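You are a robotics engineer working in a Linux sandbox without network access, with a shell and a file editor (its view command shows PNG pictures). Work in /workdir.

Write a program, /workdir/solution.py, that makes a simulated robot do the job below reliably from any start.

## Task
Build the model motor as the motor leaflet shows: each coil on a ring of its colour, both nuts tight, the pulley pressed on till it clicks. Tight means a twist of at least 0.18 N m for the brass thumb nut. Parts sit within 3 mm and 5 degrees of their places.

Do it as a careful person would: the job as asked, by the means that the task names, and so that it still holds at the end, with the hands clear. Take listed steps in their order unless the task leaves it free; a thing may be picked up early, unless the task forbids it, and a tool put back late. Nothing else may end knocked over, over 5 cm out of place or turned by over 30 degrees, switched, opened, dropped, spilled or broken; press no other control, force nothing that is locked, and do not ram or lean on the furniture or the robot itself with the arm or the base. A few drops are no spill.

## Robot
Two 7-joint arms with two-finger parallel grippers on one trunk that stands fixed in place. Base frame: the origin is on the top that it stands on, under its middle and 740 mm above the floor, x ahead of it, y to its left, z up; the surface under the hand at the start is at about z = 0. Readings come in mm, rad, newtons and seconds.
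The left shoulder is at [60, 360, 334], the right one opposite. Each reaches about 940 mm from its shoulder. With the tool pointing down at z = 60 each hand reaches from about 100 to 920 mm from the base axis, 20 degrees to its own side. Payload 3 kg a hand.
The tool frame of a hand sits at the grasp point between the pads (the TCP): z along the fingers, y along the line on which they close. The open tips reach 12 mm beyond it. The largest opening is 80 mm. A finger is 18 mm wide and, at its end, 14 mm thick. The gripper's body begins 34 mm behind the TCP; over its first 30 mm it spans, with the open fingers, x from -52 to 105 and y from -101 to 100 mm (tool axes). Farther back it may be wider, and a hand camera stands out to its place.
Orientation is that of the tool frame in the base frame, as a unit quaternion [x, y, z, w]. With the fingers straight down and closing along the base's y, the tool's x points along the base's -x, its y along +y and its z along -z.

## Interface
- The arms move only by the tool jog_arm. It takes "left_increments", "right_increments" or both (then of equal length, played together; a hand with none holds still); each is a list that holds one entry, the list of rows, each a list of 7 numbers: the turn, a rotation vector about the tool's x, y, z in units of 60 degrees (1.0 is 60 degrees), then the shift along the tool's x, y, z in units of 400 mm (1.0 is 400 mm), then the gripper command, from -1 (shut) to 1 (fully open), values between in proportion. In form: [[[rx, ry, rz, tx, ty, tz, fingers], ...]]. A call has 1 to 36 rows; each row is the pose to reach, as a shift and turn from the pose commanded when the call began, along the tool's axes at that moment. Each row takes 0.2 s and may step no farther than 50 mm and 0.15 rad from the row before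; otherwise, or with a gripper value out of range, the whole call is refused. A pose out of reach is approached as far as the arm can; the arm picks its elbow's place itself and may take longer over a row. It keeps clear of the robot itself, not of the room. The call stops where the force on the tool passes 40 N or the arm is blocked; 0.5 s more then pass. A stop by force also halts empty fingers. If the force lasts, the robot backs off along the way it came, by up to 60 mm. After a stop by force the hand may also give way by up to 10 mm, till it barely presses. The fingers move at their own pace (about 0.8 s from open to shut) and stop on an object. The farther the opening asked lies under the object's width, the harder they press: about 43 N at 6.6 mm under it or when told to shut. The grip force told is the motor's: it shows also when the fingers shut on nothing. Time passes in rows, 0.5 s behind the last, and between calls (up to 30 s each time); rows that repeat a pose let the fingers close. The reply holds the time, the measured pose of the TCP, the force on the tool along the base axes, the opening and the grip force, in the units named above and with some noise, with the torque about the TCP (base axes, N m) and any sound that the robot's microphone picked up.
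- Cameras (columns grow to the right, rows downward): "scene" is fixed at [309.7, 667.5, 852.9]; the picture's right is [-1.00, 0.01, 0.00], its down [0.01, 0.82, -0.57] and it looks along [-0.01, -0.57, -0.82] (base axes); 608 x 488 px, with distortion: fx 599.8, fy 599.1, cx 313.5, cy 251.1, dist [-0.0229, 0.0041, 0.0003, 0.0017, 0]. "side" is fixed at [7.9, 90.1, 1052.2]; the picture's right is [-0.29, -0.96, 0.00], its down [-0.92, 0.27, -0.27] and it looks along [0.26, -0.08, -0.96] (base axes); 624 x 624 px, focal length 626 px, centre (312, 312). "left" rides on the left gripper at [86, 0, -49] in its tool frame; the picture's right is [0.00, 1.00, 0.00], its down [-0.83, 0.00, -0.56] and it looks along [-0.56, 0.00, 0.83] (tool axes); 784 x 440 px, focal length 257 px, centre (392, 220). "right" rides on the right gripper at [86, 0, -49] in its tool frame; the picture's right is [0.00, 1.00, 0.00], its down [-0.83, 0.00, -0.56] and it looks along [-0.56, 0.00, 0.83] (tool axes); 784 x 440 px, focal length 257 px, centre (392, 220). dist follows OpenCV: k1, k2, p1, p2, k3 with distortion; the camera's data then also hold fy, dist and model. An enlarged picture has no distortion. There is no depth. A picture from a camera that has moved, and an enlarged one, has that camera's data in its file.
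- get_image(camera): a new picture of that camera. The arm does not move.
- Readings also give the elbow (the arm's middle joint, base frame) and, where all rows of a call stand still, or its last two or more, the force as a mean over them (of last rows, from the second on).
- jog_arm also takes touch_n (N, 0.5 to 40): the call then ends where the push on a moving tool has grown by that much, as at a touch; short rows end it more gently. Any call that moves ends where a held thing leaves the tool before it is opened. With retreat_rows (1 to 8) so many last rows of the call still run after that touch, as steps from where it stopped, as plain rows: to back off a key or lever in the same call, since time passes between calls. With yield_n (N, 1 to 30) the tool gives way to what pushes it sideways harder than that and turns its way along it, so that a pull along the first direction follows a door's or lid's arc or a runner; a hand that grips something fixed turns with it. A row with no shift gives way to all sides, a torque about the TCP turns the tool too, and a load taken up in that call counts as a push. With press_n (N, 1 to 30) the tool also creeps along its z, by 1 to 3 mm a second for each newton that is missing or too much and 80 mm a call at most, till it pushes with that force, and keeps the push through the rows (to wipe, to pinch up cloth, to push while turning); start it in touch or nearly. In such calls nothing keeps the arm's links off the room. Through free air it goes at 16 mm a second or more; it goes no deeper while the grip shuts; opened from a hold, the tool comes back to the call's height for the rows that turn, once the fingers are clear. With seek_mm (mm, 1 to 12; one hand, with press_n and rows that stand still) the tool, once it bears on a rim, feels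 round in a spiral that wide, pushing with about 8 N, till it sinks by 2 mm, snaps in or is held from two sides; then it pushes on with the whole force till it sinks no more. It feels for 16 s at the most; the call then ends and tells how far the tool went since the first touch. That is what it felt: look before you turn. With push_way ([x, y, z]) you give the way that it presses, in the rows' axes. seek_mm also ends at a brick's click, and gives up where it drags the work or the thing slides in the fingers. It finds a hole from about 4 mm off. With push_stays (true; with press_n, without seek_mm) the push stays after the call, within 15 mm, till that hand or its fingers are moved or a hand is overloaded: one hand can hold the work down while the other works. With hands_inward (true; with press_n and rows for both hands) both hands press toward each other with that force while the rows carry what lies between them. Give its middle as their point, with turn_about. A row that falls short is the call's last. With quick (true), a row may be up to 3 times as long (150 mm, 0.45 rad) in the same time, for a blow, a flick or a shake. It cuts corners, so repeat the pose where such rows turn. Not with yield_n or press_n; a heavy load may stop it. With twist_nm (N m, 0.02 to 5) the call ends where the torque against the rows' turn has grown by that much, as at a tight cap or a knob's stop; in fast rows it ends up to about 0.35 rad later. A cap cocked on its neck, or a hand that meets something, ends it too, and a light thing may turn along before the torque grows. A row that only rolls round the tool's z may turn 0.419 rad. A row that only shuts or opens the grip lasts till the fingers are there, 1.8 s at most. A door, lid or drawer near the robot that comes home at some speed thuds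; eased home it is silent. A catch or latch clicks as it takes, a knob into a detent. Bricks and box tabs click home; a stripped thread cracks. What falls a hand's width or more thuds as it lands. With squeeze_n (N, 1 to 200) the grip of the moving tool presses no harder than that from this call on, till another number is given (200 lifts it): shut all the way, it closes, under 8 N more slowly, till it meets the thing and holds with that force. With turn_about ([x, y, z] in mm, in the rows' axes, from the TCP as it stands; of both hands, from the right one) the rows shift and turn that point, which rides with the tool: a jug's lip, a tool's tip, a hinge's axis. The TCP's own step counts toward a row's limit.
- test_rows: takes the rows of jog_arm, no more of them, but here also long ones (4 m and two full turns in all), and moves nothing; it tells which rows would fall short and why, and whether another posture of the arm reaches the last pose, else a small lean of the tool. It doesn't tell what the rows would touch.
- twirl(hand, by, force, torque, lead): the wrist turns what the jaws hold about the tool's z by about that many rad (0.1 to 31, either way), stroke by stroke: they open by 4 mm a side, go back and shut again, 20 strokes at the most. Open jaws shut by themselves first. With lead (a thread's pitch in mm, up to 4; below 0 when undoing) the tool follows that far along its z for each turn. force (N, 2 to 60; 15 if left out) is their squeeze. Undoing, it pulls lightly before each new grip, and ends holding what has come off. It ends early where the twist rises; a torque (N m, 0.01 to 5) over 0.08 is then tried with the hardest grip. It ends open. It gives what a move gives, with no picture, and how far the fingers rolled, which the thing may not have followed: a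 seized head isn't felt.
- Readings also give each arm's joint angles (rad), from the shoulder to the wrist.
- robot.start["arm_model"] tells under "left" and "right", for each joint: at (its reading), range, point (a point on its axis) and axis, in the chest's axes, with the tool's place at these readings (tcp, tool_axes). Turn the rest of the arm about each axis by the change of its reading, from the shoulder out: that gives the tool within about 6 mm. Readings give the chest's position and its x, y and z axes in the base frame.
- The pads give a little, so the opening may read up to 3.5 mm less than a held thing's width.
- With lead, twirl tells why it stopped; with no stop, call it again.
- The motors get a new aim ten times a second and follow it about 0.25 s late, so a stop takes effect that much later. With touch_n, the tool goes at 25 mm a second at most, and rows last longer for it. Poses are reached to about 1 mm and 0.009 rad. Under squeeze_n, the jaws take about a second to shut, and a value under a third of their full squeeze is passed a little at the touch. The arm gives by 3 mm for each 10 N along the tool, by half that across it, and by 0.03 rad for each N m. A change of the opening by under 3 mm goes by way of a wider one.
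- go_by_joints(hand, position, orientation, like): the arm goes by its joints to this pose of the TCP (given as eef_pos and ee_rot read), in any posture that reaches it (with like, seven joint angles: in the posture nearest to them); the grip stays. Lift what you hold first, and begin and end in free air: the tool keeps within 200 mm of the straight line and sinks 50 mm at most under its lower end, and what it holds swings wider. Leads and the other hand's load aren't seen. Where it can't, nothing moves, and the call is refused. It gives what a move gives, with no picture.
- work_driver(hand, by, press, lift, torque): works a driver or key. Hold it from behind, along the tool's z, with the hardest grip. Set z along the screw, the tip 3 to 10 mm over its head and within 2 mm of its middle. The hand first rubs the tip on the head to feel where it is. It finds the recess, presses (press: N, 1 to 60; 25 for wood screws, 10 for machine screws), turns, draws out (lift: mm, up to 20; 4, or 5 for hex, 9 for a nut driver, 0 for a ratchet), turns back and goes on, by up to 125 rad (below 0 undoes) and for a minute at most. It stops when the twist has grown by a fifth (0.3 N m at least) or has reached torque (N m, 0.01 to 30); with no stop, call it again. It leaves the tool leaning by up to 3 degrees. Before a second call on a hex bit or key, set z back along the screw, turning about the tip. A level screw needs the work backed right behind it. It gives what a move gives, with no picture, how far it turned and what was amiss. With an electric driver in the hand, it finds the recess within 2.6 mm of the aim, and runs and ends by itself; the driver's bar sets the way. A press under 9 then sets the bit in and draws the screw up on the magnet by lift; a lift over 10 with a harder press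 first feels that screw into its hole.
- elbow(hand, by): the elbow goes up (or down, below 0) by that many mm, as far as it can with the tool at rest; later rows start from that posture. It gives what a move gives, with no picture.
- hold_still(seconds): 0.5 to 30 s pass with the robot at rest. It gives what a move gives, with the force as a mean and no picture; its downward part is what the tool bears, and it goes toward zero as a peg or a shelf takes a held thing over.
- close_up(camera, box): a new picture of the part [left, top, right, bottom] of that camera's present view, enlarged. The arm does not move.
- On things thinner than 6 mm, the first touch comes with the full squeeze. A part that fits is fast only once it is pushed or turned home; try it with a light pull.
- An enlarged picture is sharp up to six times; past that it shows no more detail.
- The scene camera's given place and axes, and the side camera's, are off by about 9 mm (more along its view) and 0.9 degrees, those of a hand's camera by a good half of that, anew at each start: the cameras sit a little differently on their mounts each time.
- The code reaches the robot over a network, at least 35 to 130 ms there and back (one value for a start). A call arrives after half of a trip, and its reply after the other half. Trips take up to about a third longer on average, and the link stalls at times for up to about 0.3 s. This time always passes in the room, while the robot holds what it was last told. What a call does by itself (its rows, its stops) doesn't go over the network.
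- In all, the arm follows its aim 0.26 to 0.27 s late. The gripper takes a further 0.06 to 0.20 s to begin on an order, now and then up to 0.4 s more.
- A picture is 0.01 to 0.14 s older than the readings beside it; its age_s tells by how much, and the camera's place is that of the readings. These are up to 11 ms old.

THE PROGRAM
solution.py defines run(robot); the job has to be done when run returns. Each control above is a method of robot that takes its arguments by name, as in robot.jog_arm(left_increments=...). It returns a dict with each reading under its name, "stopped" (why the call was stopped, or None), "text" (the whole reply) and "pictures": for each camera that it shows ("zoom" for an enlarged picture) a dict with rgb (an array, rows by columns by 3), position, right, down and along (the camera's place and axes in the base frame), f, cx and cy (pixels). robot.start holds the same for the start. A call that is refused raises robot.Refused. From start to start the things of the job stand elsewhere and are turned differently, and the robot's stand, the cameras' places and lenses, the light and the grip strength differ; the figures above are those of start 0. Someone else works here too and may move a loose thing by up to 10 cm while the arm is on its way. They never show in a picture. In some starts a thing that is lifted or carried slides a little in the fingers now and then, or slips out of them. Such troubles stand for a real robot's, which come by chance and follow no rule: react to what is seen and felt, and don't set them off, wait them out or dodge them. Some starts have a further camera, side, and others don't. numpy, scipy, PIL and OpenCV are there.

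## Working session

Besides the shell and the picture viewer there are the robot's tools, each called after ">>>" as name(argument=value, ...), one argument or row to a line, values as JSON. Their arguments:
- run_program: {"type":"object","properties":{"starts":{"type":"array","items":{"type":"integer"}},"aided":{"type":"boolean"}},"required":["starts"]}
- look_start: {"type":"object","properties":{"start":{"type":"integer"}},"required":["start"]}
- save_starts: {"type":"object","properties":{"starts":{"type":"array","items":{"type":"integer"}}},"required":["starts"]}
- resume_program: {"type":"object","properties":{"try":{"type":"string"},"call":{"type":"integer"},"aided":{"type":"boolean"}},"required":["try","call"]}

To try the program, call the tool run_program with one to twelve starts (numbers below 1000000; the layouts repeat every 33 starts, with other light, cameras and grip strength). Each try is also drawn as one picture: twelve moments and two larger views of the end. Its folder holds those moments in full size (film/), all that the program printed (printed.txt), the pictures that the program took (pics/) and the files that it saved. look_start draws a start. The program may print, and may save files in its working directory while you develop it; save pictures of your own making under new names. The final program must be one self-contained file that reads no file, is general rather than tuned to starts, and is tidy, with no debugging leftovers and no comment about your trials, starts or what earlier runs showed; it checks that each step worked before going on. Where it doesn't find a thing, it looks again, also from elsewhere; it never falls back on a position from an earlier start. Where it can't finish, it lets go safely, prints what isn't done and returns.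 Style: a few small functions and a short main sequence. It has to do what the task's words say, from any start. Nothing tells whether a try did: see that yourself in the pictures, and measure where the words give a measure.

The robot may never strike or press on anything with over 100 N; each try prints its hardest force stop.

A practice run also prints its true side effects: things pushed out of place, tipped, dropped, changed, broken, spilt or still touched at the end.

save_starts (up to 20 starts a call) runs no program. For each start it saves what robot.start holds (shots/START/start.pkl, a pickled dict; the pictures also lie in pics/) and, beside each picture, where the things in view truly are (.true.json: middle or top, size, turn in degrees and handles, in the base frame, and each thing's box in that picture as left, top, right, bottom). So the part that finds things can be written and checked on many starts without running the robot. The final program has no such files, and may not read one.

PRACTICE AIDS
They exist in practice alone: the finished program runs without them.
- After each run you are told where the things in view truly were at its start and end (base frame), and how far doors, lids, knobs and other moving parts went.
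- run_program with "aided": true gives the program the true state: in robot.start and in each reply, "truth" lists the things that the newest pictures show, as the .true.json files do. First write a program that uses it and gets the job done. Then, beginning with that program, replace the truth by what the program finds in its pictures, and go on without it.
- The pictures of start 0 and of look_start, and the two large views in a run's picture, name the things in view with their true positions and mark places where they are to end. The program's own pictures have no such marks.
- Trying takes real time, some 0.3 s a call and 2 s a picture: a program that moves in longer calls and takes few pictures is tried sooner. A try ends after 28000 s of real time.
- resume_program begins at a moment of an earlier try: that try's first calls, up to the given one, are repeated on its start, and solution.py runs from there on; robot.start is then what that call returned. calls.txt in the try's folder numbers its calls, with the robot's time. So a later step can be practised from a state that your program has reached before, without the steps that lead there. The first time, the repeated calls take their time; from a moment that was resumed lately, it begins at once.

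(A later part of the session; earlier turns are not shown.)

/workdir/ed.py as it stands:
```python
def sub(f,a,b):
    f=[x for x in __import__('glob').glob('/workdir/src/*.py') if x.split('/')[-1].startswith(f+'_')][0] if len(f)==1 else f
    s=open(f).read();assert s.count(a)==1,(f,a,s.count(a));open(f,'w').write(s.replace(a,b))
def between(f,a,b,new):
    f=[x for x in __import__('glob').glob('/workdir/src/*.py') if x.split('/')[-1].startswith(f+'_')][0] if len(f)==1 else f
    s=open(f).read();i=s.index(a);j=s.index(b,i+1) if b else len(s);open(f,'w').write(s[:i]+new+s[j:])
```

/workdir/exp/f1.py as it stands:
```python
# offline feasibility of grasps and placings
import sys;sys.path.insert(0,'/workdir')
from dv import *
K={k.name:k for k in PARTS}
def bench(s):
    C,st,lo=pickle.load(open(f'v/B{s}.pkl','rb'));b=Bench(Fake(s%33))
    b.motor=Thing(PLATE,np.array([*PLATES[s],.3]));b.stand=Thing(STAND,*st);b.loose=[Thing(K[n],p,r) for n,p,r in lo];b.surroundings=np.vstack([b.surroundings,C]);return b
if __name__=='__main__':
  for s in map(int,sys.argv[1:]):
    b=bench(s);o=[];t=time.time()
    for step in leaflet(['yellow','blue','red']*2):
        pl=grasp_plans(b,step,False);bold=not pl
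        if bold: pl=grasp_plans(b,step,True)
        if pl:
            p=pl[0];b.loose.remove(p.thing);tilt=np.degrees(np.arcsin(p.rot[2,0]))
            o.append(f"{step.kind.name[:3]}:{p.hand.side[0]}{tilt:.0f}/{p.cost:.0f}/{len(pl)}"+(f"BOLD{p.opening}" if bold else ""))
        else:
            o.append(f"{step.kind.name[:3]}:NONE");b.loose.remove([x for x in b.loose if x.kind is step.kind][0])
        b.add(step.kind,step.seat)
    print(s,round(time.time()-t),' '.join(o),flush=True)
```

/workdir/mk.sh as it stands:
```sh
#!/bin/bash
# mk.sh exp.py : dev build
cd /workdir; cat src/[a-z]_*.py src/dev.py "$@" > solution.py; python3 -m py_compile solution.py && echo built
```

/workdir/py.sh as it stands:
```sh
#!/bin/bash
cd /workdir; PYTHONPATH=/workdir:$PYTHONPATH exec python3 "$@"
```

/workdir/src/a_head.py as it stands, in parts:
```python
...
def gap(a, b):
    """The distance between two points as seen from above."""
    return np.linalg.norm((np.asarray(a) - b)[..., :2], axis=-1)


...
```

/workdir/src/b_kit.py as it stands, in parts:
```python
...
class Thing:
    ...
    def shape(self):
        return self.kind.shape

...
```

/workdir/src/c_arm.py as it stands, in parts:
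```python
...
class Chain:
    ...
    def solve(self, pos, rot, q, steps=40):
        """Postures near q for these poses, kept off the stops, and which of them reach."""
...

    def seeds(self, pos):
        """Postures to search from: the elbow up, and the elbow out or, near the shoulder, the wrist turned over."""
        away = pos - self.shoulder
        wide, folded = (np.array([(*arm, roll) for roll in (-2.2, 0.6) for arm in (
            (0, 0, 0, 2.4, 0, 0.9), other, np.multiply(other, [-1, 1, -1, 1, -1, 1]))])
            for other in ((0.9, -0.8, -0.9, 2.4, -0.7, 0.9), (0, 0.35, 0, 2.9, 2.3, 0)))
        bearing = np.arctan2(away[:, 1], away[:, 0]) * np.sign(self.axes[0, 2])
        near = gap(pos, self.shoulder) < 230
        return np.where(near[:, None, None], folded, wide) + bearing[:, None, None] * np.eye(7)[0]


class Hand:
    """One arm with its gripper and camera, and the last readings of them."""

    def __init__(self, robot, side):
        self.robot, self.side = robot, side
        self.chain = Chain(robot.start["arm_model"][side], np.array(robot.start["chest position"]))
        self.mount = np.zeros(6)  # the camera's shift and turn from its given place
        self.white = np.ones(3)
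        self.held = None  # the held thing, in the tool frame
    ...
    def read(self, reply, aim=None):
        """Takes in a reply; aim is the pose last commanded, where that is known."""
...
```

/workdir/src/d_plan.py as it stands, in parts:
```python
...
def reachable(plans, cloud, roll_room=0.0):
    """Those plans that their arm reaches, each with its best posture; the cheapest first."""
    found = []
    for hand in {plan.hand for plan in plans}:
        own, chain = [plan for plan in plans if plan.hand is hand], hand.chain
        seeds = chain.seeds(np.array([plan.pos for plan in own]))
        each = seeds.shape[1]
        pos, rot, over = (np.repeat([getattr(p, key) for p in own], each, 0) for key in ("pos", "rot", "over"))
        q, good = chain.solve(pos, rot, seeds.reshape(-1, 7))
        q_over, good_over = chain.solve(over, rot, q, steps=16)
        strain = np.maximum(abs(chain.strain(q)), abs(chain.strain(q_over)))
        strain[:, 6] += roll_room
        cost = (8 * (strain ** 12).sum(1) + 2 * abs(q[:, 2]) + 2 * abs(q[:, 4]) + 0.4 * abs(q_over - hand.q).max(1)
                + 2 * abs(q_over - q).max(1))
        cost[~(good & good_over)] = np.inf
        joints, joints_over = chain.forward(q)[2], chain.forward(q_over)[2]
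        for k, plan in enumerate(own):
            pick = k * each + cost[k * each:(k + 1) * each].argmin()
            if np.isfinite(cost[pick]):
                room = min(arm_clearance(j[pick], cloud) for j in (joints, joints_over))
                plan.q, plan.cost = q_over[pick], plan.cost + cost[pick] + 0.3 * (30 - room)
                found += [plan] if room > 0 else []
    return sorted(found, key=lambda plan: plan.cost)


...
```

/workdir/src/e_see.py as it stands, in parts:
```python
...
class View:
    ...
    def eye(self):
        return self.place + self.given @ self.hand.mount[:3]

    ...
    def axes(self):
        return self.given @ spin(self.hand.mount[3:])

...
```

```bash
cd /workdir && cat src/i_handle.py src/j_main.py src/dev.py; cat exp/full.py exp/quick.py exp/skip.py
```

```text
# ---------------------------------------------------------------- taking and putting down

TILTS = (0, 15, -15, 30, -30, 48)  # at which a hand can work just over the table
SPARE = 10.0  # the fingers open so much wider than a part
HOVER = 22.0  # a held part is looked at this far over the place where it enters


@dataclass(eq=False)
class Step:
    """A part of the leaflet: its seat on the base plate, and the height of its foot as it begins to enter."""
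    kind: Kind
    seat: np.ndarray
    entry: float

    def done(self, motor):
        """The part as it is to sit."""
        return Thing(self.kind, motor.at(self.seat), motor.rot)


def grasps(hand, thing, bold=False):
    """The poses in which a hand could grip a thing; with bold ones the closing fingers shift or turn it a little."""
    kind, skin, plans = thing.kind, thing.skin, []
    level = abs(thing.axis[2]) > 0.96
    lying = kind.small and not level
    length = thing.rot[:, 1] if kind is BRIDGE else thing.axis
    step = (10 if bold else 15) if level and kind is not BRIDGE else 90 if lying and bold else 180
    yaws = np.degrees(np.arctan2(length[1], length[0])) * (step >= 90) + np.arange(0, 360, step)
    offsets = (0, 25, -25, 45, -45) if kind is BRIDGE else (0,)
    ends = [thing, thing.reversed()] if kind.reversible and not level else [thing]
    shifts = (0, 7, -7, 14, -14, 20, -20) if bold and kind.small else (0,)
    skews = (0, 15, -15, 30, -30) if bold and lying else (0,)
    tips = [corners[:6] for corners in hand_boxes(kind.width)]
    floor = skin[:, 2].min() + (kind.ledge if thing.axis[2] > 0.96 else 1.5)
    for yaw, tilt, offset, end in product(yaws, TILTS + (58,) * bold, offsets, ends):
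        square = pointing(yaw, tilt)
        waist = end.at([0, offset, 7 if kind is ROTOR and thing.axis[2] < 0 else kind.waist])
        waist = thing.middle if abs(square[:, 1] @ thing.axis) > 0.7 else waist
        away = max(0, floor - lowest(waist - square @ PAD, square, tips)) * UP - square @ PAD
        held = end.within(waist + away, square)
        for shift, skew in product(shifts, skews):
            rot = turn("z", skew) @ square
            pos = waist + turn("z", skew) @ away + shift * rot[:, 1]
            width = kind.width if kind is ROTOR else round(2 * abs((skin - pos) @ rot[:, 1]).max())
            cost = 0.2 * (abs(tilt) * level + abs(offset)) + abs(shift) + 0.5 * abs(skew) + 2 * (hand.pos[2] > 350)
            plans.append(Plan(hand, pos, rot, pos + (50 if bold else 90) * UP, cost,
                              opening=width + (6 if bold else SPARE), thing=thing, held=held))
    return [plan for plan in plans if plan.opening <= 80 and (kind.small or plan.room(skin) > 1)]


def placing(hand, held, goal, rise):
    """The pose of a hand that brings what it holds to a goal."""
    rot = goal.rot @ held.rot.T
    pos = goal.pos - rot @ held.pos
    return Plan(hand, pos, rot, pos + rise * UP, opening=held.span + 5, thing=goal, held=held)


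def placings(bench, hand, held, step):
    """The ways in which a hand could bring what it holds to its seat, the cheapest first."""
    if step.kind is NUT and angle(held.axis, -UP) > 4:
        return []
    goal, cloud = step.done(bench.motor), bench.cloud()
    plans = [placing(hand, held, replace(goal, rot=goal.rot @ turn("z", yaw)), step.entry - step.seat[2] + HOVER)
             for yaw in range(0, 360, 180 if step.kind is BRIDGE else 15)]
    return reachable(with_room(plans, cloud), cloud, 0.15 * (step.kind is NUT))


def leans(held):
    """How far from upright a held thing would be at each tilt of the hand."""
    return np.array([angle(pointing(0, tilt) @ held.axis, UP) for tilt in TILTS])


def possible_grasps(bench, thing, cloud, bold):
    return reachable(with_room([plan for hand in bench.hands for plan in grasps(hand, thing, bold)], cloud), cloud)


def grasp_plans(bench, step, bold):
    """The ways to take a part for a step; the best are those from which it can go straight to its seat."""
    plans, onward = [], {}
    for thing in bench.parts(step.kind):
        plans += possible_grasps(bench, thing, bench.cloud(thing), bold)
    for plan in plans:
        key = plan.hand, *np.round(np.r_[plan.held.axis * 20, plan.held.pos / 4])
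        if key not in onward:
            ways = placings(bench, plan.hand, plan.held, step)
            onward[key] = ways[0].cost if ways else 200 + 3 * leans(plan.held).min()
        plan.cost += onward[key]
    return sorted(plans, key=lambda plan: plan.cost)


def pushes(bench, thing):
    """The ways in which shut fingers could push a thing to where it can be gripped."""
    cloud, skin, bridge = bench.cloud(thing), thing.skin, thing.kind is BRIDGE
    foot, bearing = skin[:, 2].min(), np.degrees(np.arctan2(thing.rot[1, 1], thing.rot[0, 1]))
    hindrances, tips = KDTree(cloud[cloud[:, 2] > foot + 3]), [corners[:6] for corners in hand_boxes(0.0)]
    for yaw in bearing + np.arange(0, 360, 90 if bridge else 30):
        way = turn("z", yaw)[:, 0]
        for length in (25, 50, 80, 120, 170)[:None if bridge else 3]:
            if hindrances.query(skin[::3] + np.linspace(10, length, 12)[:, None, None] * way)[0].min() < 4:
                break
            after = possible_grasps(bench, thing.moved(length * way), cloud, False)
            behind_it = thing.middle * [1, 1, 0] + (((skin - thing.middle) @ way).min() - 22) * way
            for hand, quarter, tilt in product(bench.hands, range(0, 360, 45), (0, 30, -30, 48, 58)) if after else ():
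                rot, stroke = pointing(yaw + quarter, tilt), (length + 10) * way
                pos = behind_it - rot @ PAD * [1, 1, 0] + (foot + 2.5 - lowest(np.zeros(3), rot, tips)) * UP
                cost = after[0].cost + 30 / len(after) + 0.1 * (length + abs(tilt)) + 5 * (quarter % 90 > 0)
                plan = Plan(hand, pos, rot, pos + 60 * UP, cost, opening=0.0, stroke=stroke)
                if replace(plan, pos=pos + stroke, over=plan.over + stroke).room(cloud) > 2:
                    yield plan


def nudge(bench, kind):
    """Pushes a part that no hand can grip out into the open."""
    plans = [plan for thing in bench.parts(kind) for plan in pushes(bench, thing)]
    plan = bench.arrive(reachable(with_room(plans, bench.cloud()), bench.cloud()))
    if plan:
        log("   nudge", plan.hand.side, plan.pos, plan.rot[:, 2].round(2).tolist(), plan.stroke)
        plan.hand.ease(plan.pos, plan.rot)
        plan.hand.jog(plan.pos + plan.stroke, step=10, touch_n=10)
        plan.hand.jog(plan.hand.aim[0] - 5 * unit(plan.stroke) + 60 * UP, step=20)


def close_look(bench, hand, thing):
    """A loose thing as the hand's camera shows it from close by."""
    view = look(hand, thing.middle, 2.2 * np.ptp(thing.skin, axis=0).max() + 60)
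    screens = [bench.motor, bench.stand] if bench.stand else [bench.motor]
    if thing.kind.small:
        seen = examined(thing.kind, thing.middle * [1, 1, 0] + thing.skin[:, 2].min() * UP, [view], screens)
    else:
        seen = settled(thing, [view], 3.0, screens)
    dump("close", [view], guess=thing, found=[seen], screens=screens)
    log("   close look", thing.kind.name, seen.middle - thing.middle, round(angle(seen.axis, UP)), round(seen.score, 2))
    if seen.score < 0.85 * SURE:
        raise Trouble("it is no longer where it was")
    return seen


def fetch(bench, step):
    """Takes a part for a step, and tells which hand holds it."""
    for _ in range(3):
        for bold in (False, True):
            if plan := bench.arrive(grasp_plans(bench, step, bold)):
                break
        else:
            nudge(bench, step.kind)
            raise Trouble("no hand gets at it" if bench.parts(step.kind) else "it is not to be seen")
        log("   plan", plan.hand.side, "bold" * bold, "tilt", round(np.degrees(np.arcsin(plan.rot[2, 0]))), "cost", round(plan.cost), "open", plan.opening, plan.thing.middle)
        hand = plan.hand
        hand.ease(plan.pos + 40 * UP, plan.rot)
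        seen = close_look(bench, hand, plan.thing)
        bench.loose[bench.loose.index(plan.thing)] = seen
        aim = min(grasps(hand, seen, bold), key=plan.apart)
        if plan.apart(aim) < 12:
            break
        hand.jog(plan.over)
    else:
        raise Trouble("it does not look the same twice")
    hand.go(aim.pos + 25 * UP, aim.rot)
    hand.ease(aim.pos, aim.rot)
    hand.fingers(0)
    if not -4.5 < hand.width - aim.held.span < 1.5:
        raise Trouble("the fingers did not close on it")
    held = aim.held.moved(hand.rot.T @ (aim.pos - hand.pos) * [1, 0, 1])
    hand.ease(aim.pos + 15 * UP, aim.rot)
    bench.loose.remove(seen)
    hand.held = held
    hand.jog(aim.over, step=20)
    return hand


def free_spots(bench):
    """Places on the table near the motor with room about them, the roomiest first."""
    spots = grid(np.array([350.0, 0.7 * bench.motor.pos[1], 0.0]), (150, 330), 30)
    room = np.minimum(KDTree(bench.cloud()[:, :2]).query(spots[:, :2])[0], 100)
    cramp = sum(np.maximum(400 - gap(spots, hand.chain.shoulder), 0) for hand in bench.hands)
    merits = room - 0.5 * cramp - 0.05 * gap(spots, bench.motor.pos)
    marks = [Thing(BUSH, spot, score=merit) for spot, merit in zip(spots[room > 40], merits[room > 40])]
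    return [mark.pos for mark in apart(marks, 70)[:5]]


def set_down(bench, hand):
    """Puts a held part on the table, as nearly upright as the hand can."""
    held, plans, cloud = hand.held, [], bench.cloud()
    tips = [corners[:6] for corners in hand_boxes(hand.width)]
    for (rank, spot), (tilt, lean) in product(enumerate(free_spots(bench)), zip(TILTS, leans(held))):
        for yaw in range(0, 360, 30) if lean < leans(held).min() + 20 else ():
            rot = pointing(yaw, tilt)
            pos = spot - rot @ held.middle * [1, 1, 0]
            pos[2] = max(0.5 - (held.skin @ rot[2]).min(), 1.5 - lowest(np.zeros(3), rot, tips))
            plans.append(Plan(hand, pos, rot, pos + 80 * UP, 3 * rank + 2 * lean + 0.1 * abs(tilt),
                              opening=held.span + SPARE))
    plan = bench.arrive(reachable(with_room(plans, cloud, 8), cloud))
    if not plan:
        raise Trouble("there is nowhere to put it down")
    hand.jog(plan.pos, plan.rot, step=10, touch_n=4)
    left = held.moved(hand.pos, hand.rot)
    hand.release()
    hand.jog(plan.pos + 40 * UP)
    poses = [pose.moved(left.middle * [1, 1, 0]) for pose in resting(left.kind, left.kind.tilts)]
    bench.loose.append(min(poses, key=lambda pose: cdist(pose.skin[::3], left.skin).min(1).mean()))
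    bench.loose[-1] = close_look(bench, hand, bench.loose[-1])
    hand.jog(plan.over)


# ---------------------------------------------------------------- putting parts on the motor

def in_hand(hand):
    """The held part in the tool frame, as the hand's camera shows it; between the pads it can slide and swing."""
    held, pad = hand.held.moved(hand.pos, hand.rot), hand.pos + hand.rot @ PAD
    view = look(hand, held.middle, 2 * np.ptp(held.skin, axis=0).max() + 40)
    slides = grid(np.zeros(3), 12, 1)[:, [0, 2, 1]] @ hand.rot.T
    swung = [held.moved(-pad).moved(pad, spin(hand.rot[:, 1] * a)) for a in np.linspace(-0.7, 0.7, 15)]
    as_gripped, shifted = (fit(guess, [view], [2, 0.3, 2, 0.01, 0.1, 0.01], scales(held, [view], 1.5), hand.rot)
                           for guess in (held, best(placed(pose, view, slides) for pose in swung)))
    seen = shifted if shifted.score > as_gripped.score + 0.08 else as_gripped
    new = seen.within(hand.pos, hand.rot)
    dump("hand", [view], guess=held, found=[seen])
    log("   in hand", new.pos - hand.held.pos, np.degrees(Rotation.from_matrix(new.rot @ hand.held.rot.T).as_rotvec()), round(as_gripped.score, 2), round(shifted.score, 2), "at", new.pos)
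    if seen.score < 0.6 * SURE:
        raise Trouble("the camera does not show it between the fingers")
    return seen.within(hand.pos, hand.rot)


def line_up(bench, hand, step):
    """Brings the held part over its seat, by sight; gives the pose that seats it, or None if there is no way."""
    for _ in range(4):
        plan = bench.arrive(placings(bench, hand, hand.held, step))
        if not plan:
            return None
        goal, before = plan.thing.within(bench.motor.pos, bench.motor.rot), bench.motor
        hand.held = in_hand(hand)
        bench.motor = refound(bench.motor, [look(hand)], [hand.held.moved(hand.pos, hand.rot)])
        if bench.motor.score < 0.8 * SURE:
            raise Trouble("the base plate is not where it was")
        log("   motor", bench.motor.pos, bench.motor.pos - before.pos, round(np.degrees(np.arctan2(bench.motor.rot[1, 0], bench.motor.rot[0, 0])), 2), round(bench.motor.score, 2))
        aim = placing(hand, hand.held, goal.moved(bench.motor.pos, bench.motor.rot), plan.over[2] - plan.pos[2])
        if plan.apart(aim) < 8:
            return aim
    raise Trouble("it does not stay over its seat")


def lower(hand, aim, enough):
    """Lowers a part, feeling for the way in if it catches; True if it gets to within enough of its seat."""
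    hand.jog(aim.pos - 6 * UP, aim.rot, step=5, touch_n=5)
    log("   depth", hand.pos - aim.pos)
    for _ in range(2):
        if hand.pos[2] > aim.pos[2] + enough:
            hand.jog(rest=3, press_n=12, seek_mm=3, push_way=(-hand.rot[2]).tolist())
            log("   SEEK depth", hand.pos - aim.pos)
    return hand.pos[2] < aim.pos[2] + enough


def slide_on(hand, aim):
    """True if a part got to its seat; a spacer slides the rest of the way by itself."""
    return lower(hand, aim, 45 if hand.held.kind is SPACER else 2)


def screw_on(hand, aim):
    """Runs a nut down its stud and tightens it; True once it is tight on its seat."""
    if not lower(hand, aim, 8.3):
        return False
    hand.held = None
    for _ in range(6):
        reply = hand.read(hand.robot.twirl(hand=hand.side, by=31, force=15, torque=0.3, lead=1.0))
        hand.opening = hand.width
        log("   depth", hand.pos - aim.pos)
        if hand.width < NUT.width:
            break
        if "rose to the torque" in reply["text"] and hand.pos[2] < aim.pos[2] + 3:
            return True
    raise Trouble("it does not get tight on its seat")


def press_on(hand, aim):
    """Presses the pulley on, harder and harder; True once it clicks."""
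    replies = [hand.jog(aim.pos - 3 * UP, aim.rot, step=5, touch_n=6)]
    for options in ({"press_n": 12, "seek_mm": 3}, {"press_n": 20}, {"press_n": 28}):
        log("   depth", hand.pos - aim.pos)
        if not any("snap" in reply["text"] for reply in replies):
            replies.append(hand.jog(rest=4, push_way=(-hand.rot[2]).tolist(), **options))
    return any("snap" in reply["text"] for reply in replies)


FASTENERS = {NUT: screw_on, PULLEY: press_on}  # whether these parts are home is felt or heard, not seen


def put_on(bench, hand, step):
    """Puts the held part on the motor and lets go; False if the part is still in the hand."""
    for _ in range(3):
        aim = line_up(bench, hand, step)
        if not aim:
            break
        hand.go(aim.over - (HOVER - 4) * UP, aim.rot)
        if FASTENERS.get(step.kind, slide_on)(hand, aim):
            hand.release(5)
            hand.jog(hand.aim[0] + 45 * UP, step=25)
            return True
        hand.jog(hand.aim[0] + (aim.over - hand.pos)[2] * UP, step=15)
    return False


def sits(bench, views, step):
    """Whether some views show the part of a step on its seat; one that is stuck above it is noted as loose."""
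    bench.motor = refound(bench.motor, views, [step.done(bench.motor)])
    goal, heights = step.done(bench.motor), np.arange(step.entry - step.seat[2] + 2)[:, None] * UP
    seen = best(fit(guess, views, [0.7, 0.7, 3, 0.05, 0.05, 0.005], scales(goal, views, 1.5), screens=[bench.motor])
                for guess in (goal, placed(goal, views[0], heights, [bench.motor])))
    dump("sits", views, guess=goal, found=[seen], screens=[bench.motor])
    log("   sits", seen.pos - goal.pos, round(angle(seen.axis, UP), 1), round(seen.score, 2))
    if seen.score < 0.8 * SURE:
        return False
    bench.loose = [thing for thing in bench.loose if gap(thing.middle, seen.middle) > 10 or thing.kind is not step.kind]
    if step.kind in FASTENERS or np.linalg.norm(seen.middle - goal.middle) > 3 or angle(seen.axis, UP) > 5:
        bench.loose.append(seen)
        return False
    return True

# ---------------------------------------------------------------- the job

def leaflet(rings):
    """The steps of the leaflet in their order, given the colours of the rings."""
    coils = [Step(COILS[tint], core + 20 * UP, 46) for tint in ("red", "yellow", "blue")
             for core, own in zip(CORES, rings) if own == tint]
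    return [Step(BUSH, 12 * UP, 20), *coils, Step(ROTOR, 14 * UP, 30),
            *(Step(SPACER, stud + 20 * UP, 100) for stud in STUDS), Step(BRIDGE, 80 * UP, 118), Step(BUSH, 82 * UP, 118),
            *(Step(NUT, stud + 90 * UP, 100) for stud in STUDS), Step(PULLEY, 106 * UP, 118)]


def free_hands(bench):
    """Puts down what a hand holds, and lifts the hands out of the work."""
    for hand in bench.hands:
        try:
            if hand.held:
                set_down(bench, hand)
        except Trouble as trouble:
            print(f"putting a part down: {trouble}")
            if hand.held:
                hand.held = None
                hand.jog(hand.aim[0] * [1, 1, 0], step=10, touch_n=4)
        if hand.pos[2] < 170:
            hand.fingers(hand.width + SPARE)
            hand.jog(hand.aim[0] * [1, 1, 0] + 170 * UP, step=20, touch_n=15)


def try_step(bench, step):
    """Fetches a part, turns it over on the table as often as it needs, and puts it on the motor."""
    for _ in range(4):
        hand = fetch(bench, step)
        if put_on(bench, hand, step):
            if step.kind in FASTENERS or sits(bench, [look(hand)], step):
                return
            raise Trouble("it is not on its seat")
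        set_down(bench, hand)
    raise Trouble("it does not go on")


def carry_out(bench, step):
    """Does one step; after a mishap it looks round again and starts the step afresh."""
    for attempt in range(8):
        try:
            views = attempt and look_round(bench, 40 * (attempt % 3 - 1), [step.done(bench.motor)])
            if not (views and sits(bench, views, step)):
                try_step(bench, step)
            return bench.add(step.kind, step.seat)
        except Trouble as trouble:
            print(f"{step.kind.name}: {trouble}")
            log("TROUBLE", trouble)
            bench.failed.append(bench.last)
            free_hands(bench)
    raise Trouble(f"the {step.kind.name} could not be put on")


def run(robot):
    bench = Bench(robot)
    try:
        for step in leaflet(survey(bench)):
            log("=====", step.kind.name, robot.n)
            carry_out(bench, step)
        print("The motor is built.")
    except Trouble as trouble:
        print(f"Stopped: {trouble}. Not on the motor: {', '.join(kind.name for kind in bench.wanted)}.")
    free_hands(bench)
    for hand in bench.hands:
        bench.park(hand)

# ---- development only
import time as _time
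_LOG = open("log.txt", "w")
np.set_printoptions(suppress=True, precision=1, linewidth=200)
def log(*a):
    print(*a, file=_LOG, flush=True)
class Spy:
    def __init__(self, robot):
        self._r = robot; self.start = robot.start; self.Refused = robot.Refused; self.n = 0; self.k = 0; self.t = 0
    def __getattr__(self, name):
        def call(**kw):
            side = kw.get("hand") or kw.get("camera") or ("left" if "left_increments" in kw else "right")
            args = {k: v for k, v in kw.items() if not k.endswith("increments") and k not in ("hand", "camera", "like", "orientation", "position")}
            self.n += 1
            try:
                r = getattr(self._r, name)(**kw)
            except self.Refused as e:
                self.n -= 1
                log(f"  #{self.n} {name} {side} REFUSED {e}", np.round(kw.get("position", 0)), np.round(kw.get("like", 0), 2).tolist()); raise
            if isinstance(r, str): log("STR", r); return r
            extra = [l for l in r["text"].split("\n") if not l.startswith(("left_", "right_", "chest", "time_s", "left joints", "right joints", "head", "taken")) and "has an f" not in l and "stops so far" not in l]
            extra = [l.replace("the force on the tool changed by as much as was asked; the commanded pose now lies on the row's line, as far along as the tool got", "TOUCH") for l in extra]
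            if name == "test_rows":
                if "every row" not in r["text"]: log(f"  #{self.n} test {side[0]}", "NO CLEAR" if "no clear" in r["text"] else "other posture", len(kw[side + "_increments"][0]), *__import__("re").findall(r"\((row[^;]*);", r["text"])[:1])
            elif "time_s" in r:
                rows = kw.get(side + "_increments")
                d = np.array(rows[0][-1][3:6]) * 400 if rows else ""
                dq = f"dq {abs(np.array(kw['like']) - r[side + '_joint angles']).max():.2f}" if "like" in kw else ""
                log(f"  #{self.n} t{r['time_s']} {name} {side[0]} {d} {args or ''} -> {r[side + '_eef_pos']} F{r[side + '_contact_force']} T{r[side + '_wrist_torque'][2]} w{r[side + '_width']} g{r[side + '_grip_force']} {dq}", extra or "")
            else:
                for p in r["pictures"].values(): p["call"] = self.k; self.k += 1
                log(f"  #{self.n} {name} {side[0]} {args or ''} pic {self.k - 1}", extra or "")
            return r
        return call
import pickle as _pickle
_DUMPS = []
def dump(tag, views, **things):
    def plain(x):
        return [plain(y) for y in x] if isinstance(x, (list, tuple)) else (x.kind.name, x.pos, x.rot, x.score, (x.shape.rods, x.shape.blocks, x.shape.circles))
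    _DUMPS.append((tag, [dict(call=v.call, place=v.place, tool=v.tool, width=v.width, mount=v.hand.mount.copy(), white=v.hand.white, side=v.hand.side) for v in views], {k: plain(t) for k, t in things.items()}))
    _pickle.dump(_DUMPS, open("dumps.pkl", "wb"))
_init = View.__init__
def _spy_init(self, picture, hand):
    _init(self, picture, hand); self.call = picture.get("call"); self.width = hand.width
View.__init__ = _spy_init

class Enough(BaseException):
    pass
_log, _troubles = log, [0]
def log(*a):
    if a[0] == "=====": a = (*a, "wall", _time.strftime("%H:%M:%S"))
    _log(*a)
    if a[0] == "TROUBLE":
        _troubles[0] += 1
        if _troubles[0] >= MAX_TROUBLES: raise Enough()
MAX_TROUBLES = 6
_survey = survey
def survey(bench):
    rings = _survey(bench)
    _pickle.dump((bench.surroundings, (bench.motor.pos, bench.motor.rot), (bench.stand.pos, bench.stand.rot), [(f.kind.name, f.pos, f.rot) for f in bench.loose]), open("bench.pkl", "wb"))
    log("survey", len(bench.loose), [(t.kind.name, round(t.score, 2)) for t in bench.things() if t.score < 0.56], [h.mount[:3] for h in bench.hands])
    return rings
_run = run
def run(robot):
    import traceback
    log("begin wall", _time.strftime("%H:%M:%S"))
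    try:
        _run(Spy(robot))
    except Enough:
        print("ENOUGH")
    except Exception:
        log(traceback.format_exc()); raise
    log("cpu", _time.process_time(), "wall", _time.strftime("%H:%M:%S"))

def _quick(hand, aim):
    if not lower(hand, aim, 8.3):
        return False
    hand.held = None
    hand.read(hand.robot.twirl(hand=hand.side, by=5, force=15, torque=0.3, lead=1.0))
    hand.opening = hand.width
    log("   depth", hand.pos - aim.pos)
    if hand.width < NUT.width: raise Trouble("it does not get tight on its seat")
    return True
FASTENERS[NUT] = _quick

# development: take the survey from an earlier run of the same start
import os as _os, glob as _glob, json as _json
def _earlier(bench):
    here = np.array(bench.hands[0].robot.start["left_eef_pos"])
    me = bench.hands[0].robot.start["pictures"]["left"]
    for f in sorted(_glob.glob("/workdir/runs/*/bench.pkl"))[::-1]:
        d = _os.path.dirname(f)
        j = _glob.glob(d + "/pics/000_left.json")
        if j and _os.path.exists(d + "/dumps.pkl") and np.allclose(_json.load(open(j[0]))["position"], me["position"], atol=0.06):
            return d
_full_survey = survey
def survey(bench):
    d = _earlier(bench)
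    if not d: return _full_survey(bench)
    log("survey from", d)
    K = {k.name: k for k in PARTS}
    bench.surroundings, m, s, loose = _pickle.load(open(d + "/bench.pkl", "rb"))
    bench.motor, bench.stand, bench.loose = Thing(PLATE, *m), Thing(STAND, *s), [Thing(K[n], p, r) for n, p, r in loose]
    for tag, vs, ts in _pickle.load(open(d + "/dumps.pkl", "rb")):
        h = bench.hands[vs[0]["side"] == "right"]; h.mount, h.white = vs[0]["mount"], vs[0]["white"]
    for hand in bench.hands:
        hand.jog(np.array([min(hand.pos[0], 520), hand.pos[1], 400.0]))
    return ["yellow", "blue", "red"] * 2
```

```bash
cd /workdir && cat ed.py && python3 - <<'EOF'
from ed import *
between('c','    def seeds(self, pos):','class Hand:','''    def seeds(self, pos):
        """Postures to search from, and for which position each is: the elbow up or out, or the wrist turned over."""
        out, over = np.array([(0.9, -0.8, -0.9, 2.4, -0.7, 0.9), (0, 0.35, 0, 2.9, 2.3, 0)])
        mirror = [-1, 1, -1, 1, -1, 1]
        arms = (0, 0, 0, 2.4, 0, 0.9), out, out * mirror, over, over * mirror
        postures = np.array([(*arm, roll) for arm in arms for roll in (-2.2, 0.6)])
        owner, pick = np.nonzero((gap(pos, self.shoulder) < 230)[:, None] | (postures[:, 3] < over[3]))
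        x, y, _ = (pos[owner] - self.shoulder).T
        return postures[pick] + np.outer(np.arctan2(y, x) * np.sign(self.axes[0, 2]), np.eye(7)[0]), owner


''')
sub('d','''        seeds = chain.seeds(np.array([plan.pos for plan in own]))
        each = seeds.shape[1]
        pos, rot, over = (np.repeat([getattr(p, key) for p in own], each, 0) for key in ("pos", "rot", "over"))
        q, good = chain.solve(pos, rot, seeds.reshape(-1, 7))
''','''        seeds, owner = chain.seeds(np.array([plan.pos for plan in own]))
        pos, rot, over = (np.array([getattr(plan, key) for plan in own])[owner] for key in ("pos", "rot", "over"))
        q, good = chain.solve(pos, rot, seeds)
''')
sub('d','''            pick = k * each + cost[k * each:(k + 1) * each].argmin()
''','''            pick = np.where(owner == k, cost, np.inf).argmin()
''')
sub('d','''            if np.isfinite(cost[pick]):
''','''            if owner[pick] == k and np.isfinite(cost[pick]):
''')
EOF
python3 - <<'EOF'
import re
p='/workdir/src/dev.py'; s=open(p).read()
s=s.replace('''a = (*a, "wall", _time.strftime("%H:%M:%S"))''','''a = (*a, "wall", _time.strftime("%H:%M:%S"), "cpu", round(_time.process_time()), "MB", __import__("resource").getrusage(0).ru_maxrss // 1024)''')
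open(p,'w').write(s)
EOF
sed -n '/def reachable/,/return sorted/p' src/d_plan.py; cat exp/n1.py; cat exp/n2.py
```

```text
def sub(f,a,b):
    f=[x for x in __import__('glob').glob('/workdir/src/*.py') if x.split('/')[-1].startswith(f+'_')][0] if len(f)==1 else f
    s=open(f).read();assert s.count(a)==1,(f,a,s.count(a));open(f,'w').write(s.replace(a,b))
def between(f,a,b,new):
    f=[x for x in __import__('glob').glob('/workdir/src/*.py') if x.split('/')[-1].startswith(f+'_')][0] if len(f)==1 else f
    s=open(f).read();i=s.index(a);j=s.index(b,i+1) if b else len(s);open(f,'w').write(s[:i]+new+s[j:])
def reachable(plans, cloud, roll_room=0.0):
    """Those plans that their arm reaches, each with its best posture; the cheapest first."""
    found = []
    for hand in {plan.hand for plan in plans}:
        own, chain = [plan for plan in plans if plan.hand is hand], hand.chain
        seeds, owner = chain.seeds(np.array([plan.pos for plan in own]))
        pos, rot, over = (np.array([getattr(plan, key) for plan in own])[owner] for key in ("pos", "rot", "over"))
        q, good = chain.solve(pos, rot, seeds)
        q_over, good_over = chain.solve(over, rot, q, steps=16)
        strain = np.maximum(abs(chain.strain(q)), abs(chain.strain(q_over)))
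        strain[:, 6] += roll_room
        cost = (8 * (strain ** 12).sum(1) + 2 * abs(q[:, 2]) + 2 * abs(q[:, 4]) + 0.4 * abs(q_over - hand.q).max(1)
                + 2 * abs(q_over - q).max(1))
        cost[~(good & good_over)] = np.inf
        joints, joints_over = chain.forward(q)[2], chain.forward(q_over)[2]
        for k, plan in enumerate(own):
            pick = np.where(owner == k, cost, np.inf).argmin()
            if owner[pick] == k and np.isfinite(cost[pick]):
                room = min(arm_clearance(j[pick], cloud) for j in (joints, joints_over))
                plan.q, plan.cost = q_over[pick], plan.cost + cost[pick] + 0.3 * (30 - room)
                found += [plan] if room > 0 else []
    return sorted(found, key=lambda plan: plan.cost)
import sys;sys.path.insert(0,'/workdir');sys.path.insert(0,'/workdir/exp')
from f1 import *
for a in sys.argv[1:]:
    s,k=map(int,a.split(':'));b=bench(s);steps=leaflet(['yellow','blue','red']*2)
    for step in steps[:k]:
        b.loose.remove(max(b.parts(step.kind),key=lambda t:(t.axis[2]>.9,t.pos[0])));b.add(step.kind,step.seat)
    th=b.parts(steps[k].kind)[0];t=time.time();G=grasp_plans(b,steps[k],True)
    print(s,th.middle,th.axis,'bold',len(G),round(time.time()-t),[(p.hand.side,p.rot[:,2],p.opening,round(p.cost),round(p.room(b.cloud(th)),1)) for p in G[:3]])
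    t=time.time();P=list(pushes(b,th));n=len(P);P=reachable(with_room(P,b.cloud()),b.cloud())
    print('   push',n,len(P),round(time.time()-t),[(p.hand.side,p.pos,p.rot[:,2],p.stroke,round(p.cost)) for p in P[:3]],flush=True)
import sys;sys.path.insert(0,'/workdir');sys.path.insert(0,'/workdir/exp')
from f1 import *
for a in sys.argv[1:]:
    s,k=map(int,a.split(':'));b=bench(s);steps=leaflet(['yellow','blue','red']*2)
    for step in steps[:k]:
        b.loose.remove(max(b.parts(step.kind),key=lambda t:(t.axis[2]>.9,min(gap(t.pos,h.chain.shoulder) for h in b.hands))));b.add(step.kind,step.seat)
    th=b.parts(steps[k].kind)[0]
    for bold in (False,True):
        t=time.time();G=grasp_plans(b,steps[k],bold)
        print(s,th.middle,th.axis,bold,Counter(p.hand.side for p in G),round(time.time()-t),[(p.hand.side,p.rot[:,2],p.opening,round(p.cost),round(p.room(b.cloud(th)),1),p.q.round(1)) for p in G[:2]],flush=True)
        if G: break
```

```bash
cd /workdir && ./py.sh exp/n2.py 52:1 52:2 52:3 52:4 52:5 52:6 55:2 55:4 55:6 2>&1 | cut -c1-330; ./mk.sh exp/full.py exp/quick.py
```

```text
52 [283.83 449.82  12.01] [ 0. -0.  1.] False Counter({'left': 121, 'right': 21}) 3 [('right', array([-0.07,  0.25, -0.97]), 40.0, 20, np.float64(5.0), array([ 1. ,  1.1,  0.2,  1. , -0.1,  0.8, -0.7])), ('right', array([ 0.25,  0.07, -0.97]), 40.0, 21, np.float64(5.0), array([ 1.3,  1.1, -0.1,  0.9, -0.1,  1. ,  1.1]))]
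52 [283.83 449.82  12.01] [ 0. -0.  1.] False Counter({'left': 53, 'right': 6}) 2 [('left', array([-0.48, -0.13, -0.87]), 40.0, 23, np.float64(29.8), array([-0.4, -0.1,  0. ,  2.9, -0.1,  0.9, -0. ])), ('left', array([-0.43, -0.25, -0.87]), 40.0, 24, np.float64(24.8), array([-0.4, -0.1, -0. ,  2.9,  0.1,  0.9,  0.1]))]
52 [218.55 457.72  12.  ] [ 0. -0.  1.] False Counter({'left': 30, 'right': 1}) 3 [('left', array([-0.64, -0.37, -0.67]), 40.0, 25, np.float64(29.1), array([-0.5, -0. , -0. ,  2.8, -0. ,  1.2, -0. ])), ('left', array([-0.72, -0.19, -0.67]), 40.0, 25, np.float64(30.0), array([-0.5, -0. ,  0.1,  2.8, -0.1,  1.2, -0.1]))]
52 [ 82.51 501.9   12.01] [-0. -0.  1.] False Counter({'left': 6}) 2 [('left', array([-0.13, -0.22, -0.97]), 40.0, 63, np.float64(7.2), array([-2.4,  0.2,  1.2,  2.8,  2.8, -0.5,  0.2])), ('left', array([-0.07, -0.25, -0.97]), 40.0, 63, np.float64(10.1), array([-2.6,  0.2,  1.3,  2.8,  2.8, -0.5,  0.4]))]
52 [435.35 161.71  12.  ] [-0.  0.  1.] False Counter({'left': 149, 'right': 16}) 3 [('right', array([ 0.,  0., -1.]), 40.0, 17, np.float64(20.2), array([ 1.1,  0.6, -0.1,  1.9,  0.1,  0.7,  1.1])), ('right', array([-0.25, -0.07, -0.97]), 40.0, 19, np.float64(6.5), array([0.9, 0.7, 0. , 1.6, 0.2, 1.1, 0.5]))]
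52 [388.25 485.5   12.01] [-0. -0.  1.] False Counter({'left': 133}) 2 [('left', array([-0.22, -0.13, -0.97]), 40.0, 26, np.float64(30.0), array([-0.6, -0. ,  0.2,  2.7,  0.1,  0.7, -3. ])), ('left', array([-0.25, -0.07, -0.97]), 40.0, 26, np.float64(30.0), array([-0.4, -0. ,  0. ,  2.7, -0. ,  0.7, -0.1]))]
55 [140.16 -65.57  11.99] [-0. -0.  1.] False Counter({'left': 71, 'right': 55}) 3 [('right', array([-0.48, -0.13, -0.87]), 40.0, 23, np.float64(30.0), array([ 1.3, -0.1, -0.1,  2.8,  0.5,  0.8,  0.4])), ('right', array([-0.43, -0.25, -0.87]), 40.0, 23, np.float64(19.1), array([ 1.3, -0. , -0.1,  2.7,  0.4,  0.9,  0.3]))]
55 [ 134.92 -517.44   12.01] [-0. -0.  1.] False Counter({'right': 12}) 2 [('right', array([ 0.07,  0.25, -0.97]), 40.0, 60, np.float64(7.6), array([-0.9,  0.1, -0.5,  2.8, -2.8, -0.5, -3. ])), ('right', array([ 0.,  0., -1.]), 40.0, 228, np.float64(9.0), array([-2.4, -0.2,  1. ,  2.9, -2.6, -0.4, -0.8]))]
55 [  16.84 -228.83   11.99] [0. 0. 1.] False Counter({'right': 3, 'left': 1}) 2 [('right', array([-0.37, -0.64, -0.67]), 40.0, 231, np.float64(8.2), array([ 0.3, -1. ,  1.5,  2.9,  1. ,  1.7, -0.5])), ('right', array([ 0.13, -0.22, -0.97]), 40.0, 235, np.float64(3.3), array([ 0.7,  0.2,  1.4,  2.9,  2.8, -0.5,  0.4]))]
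built
```

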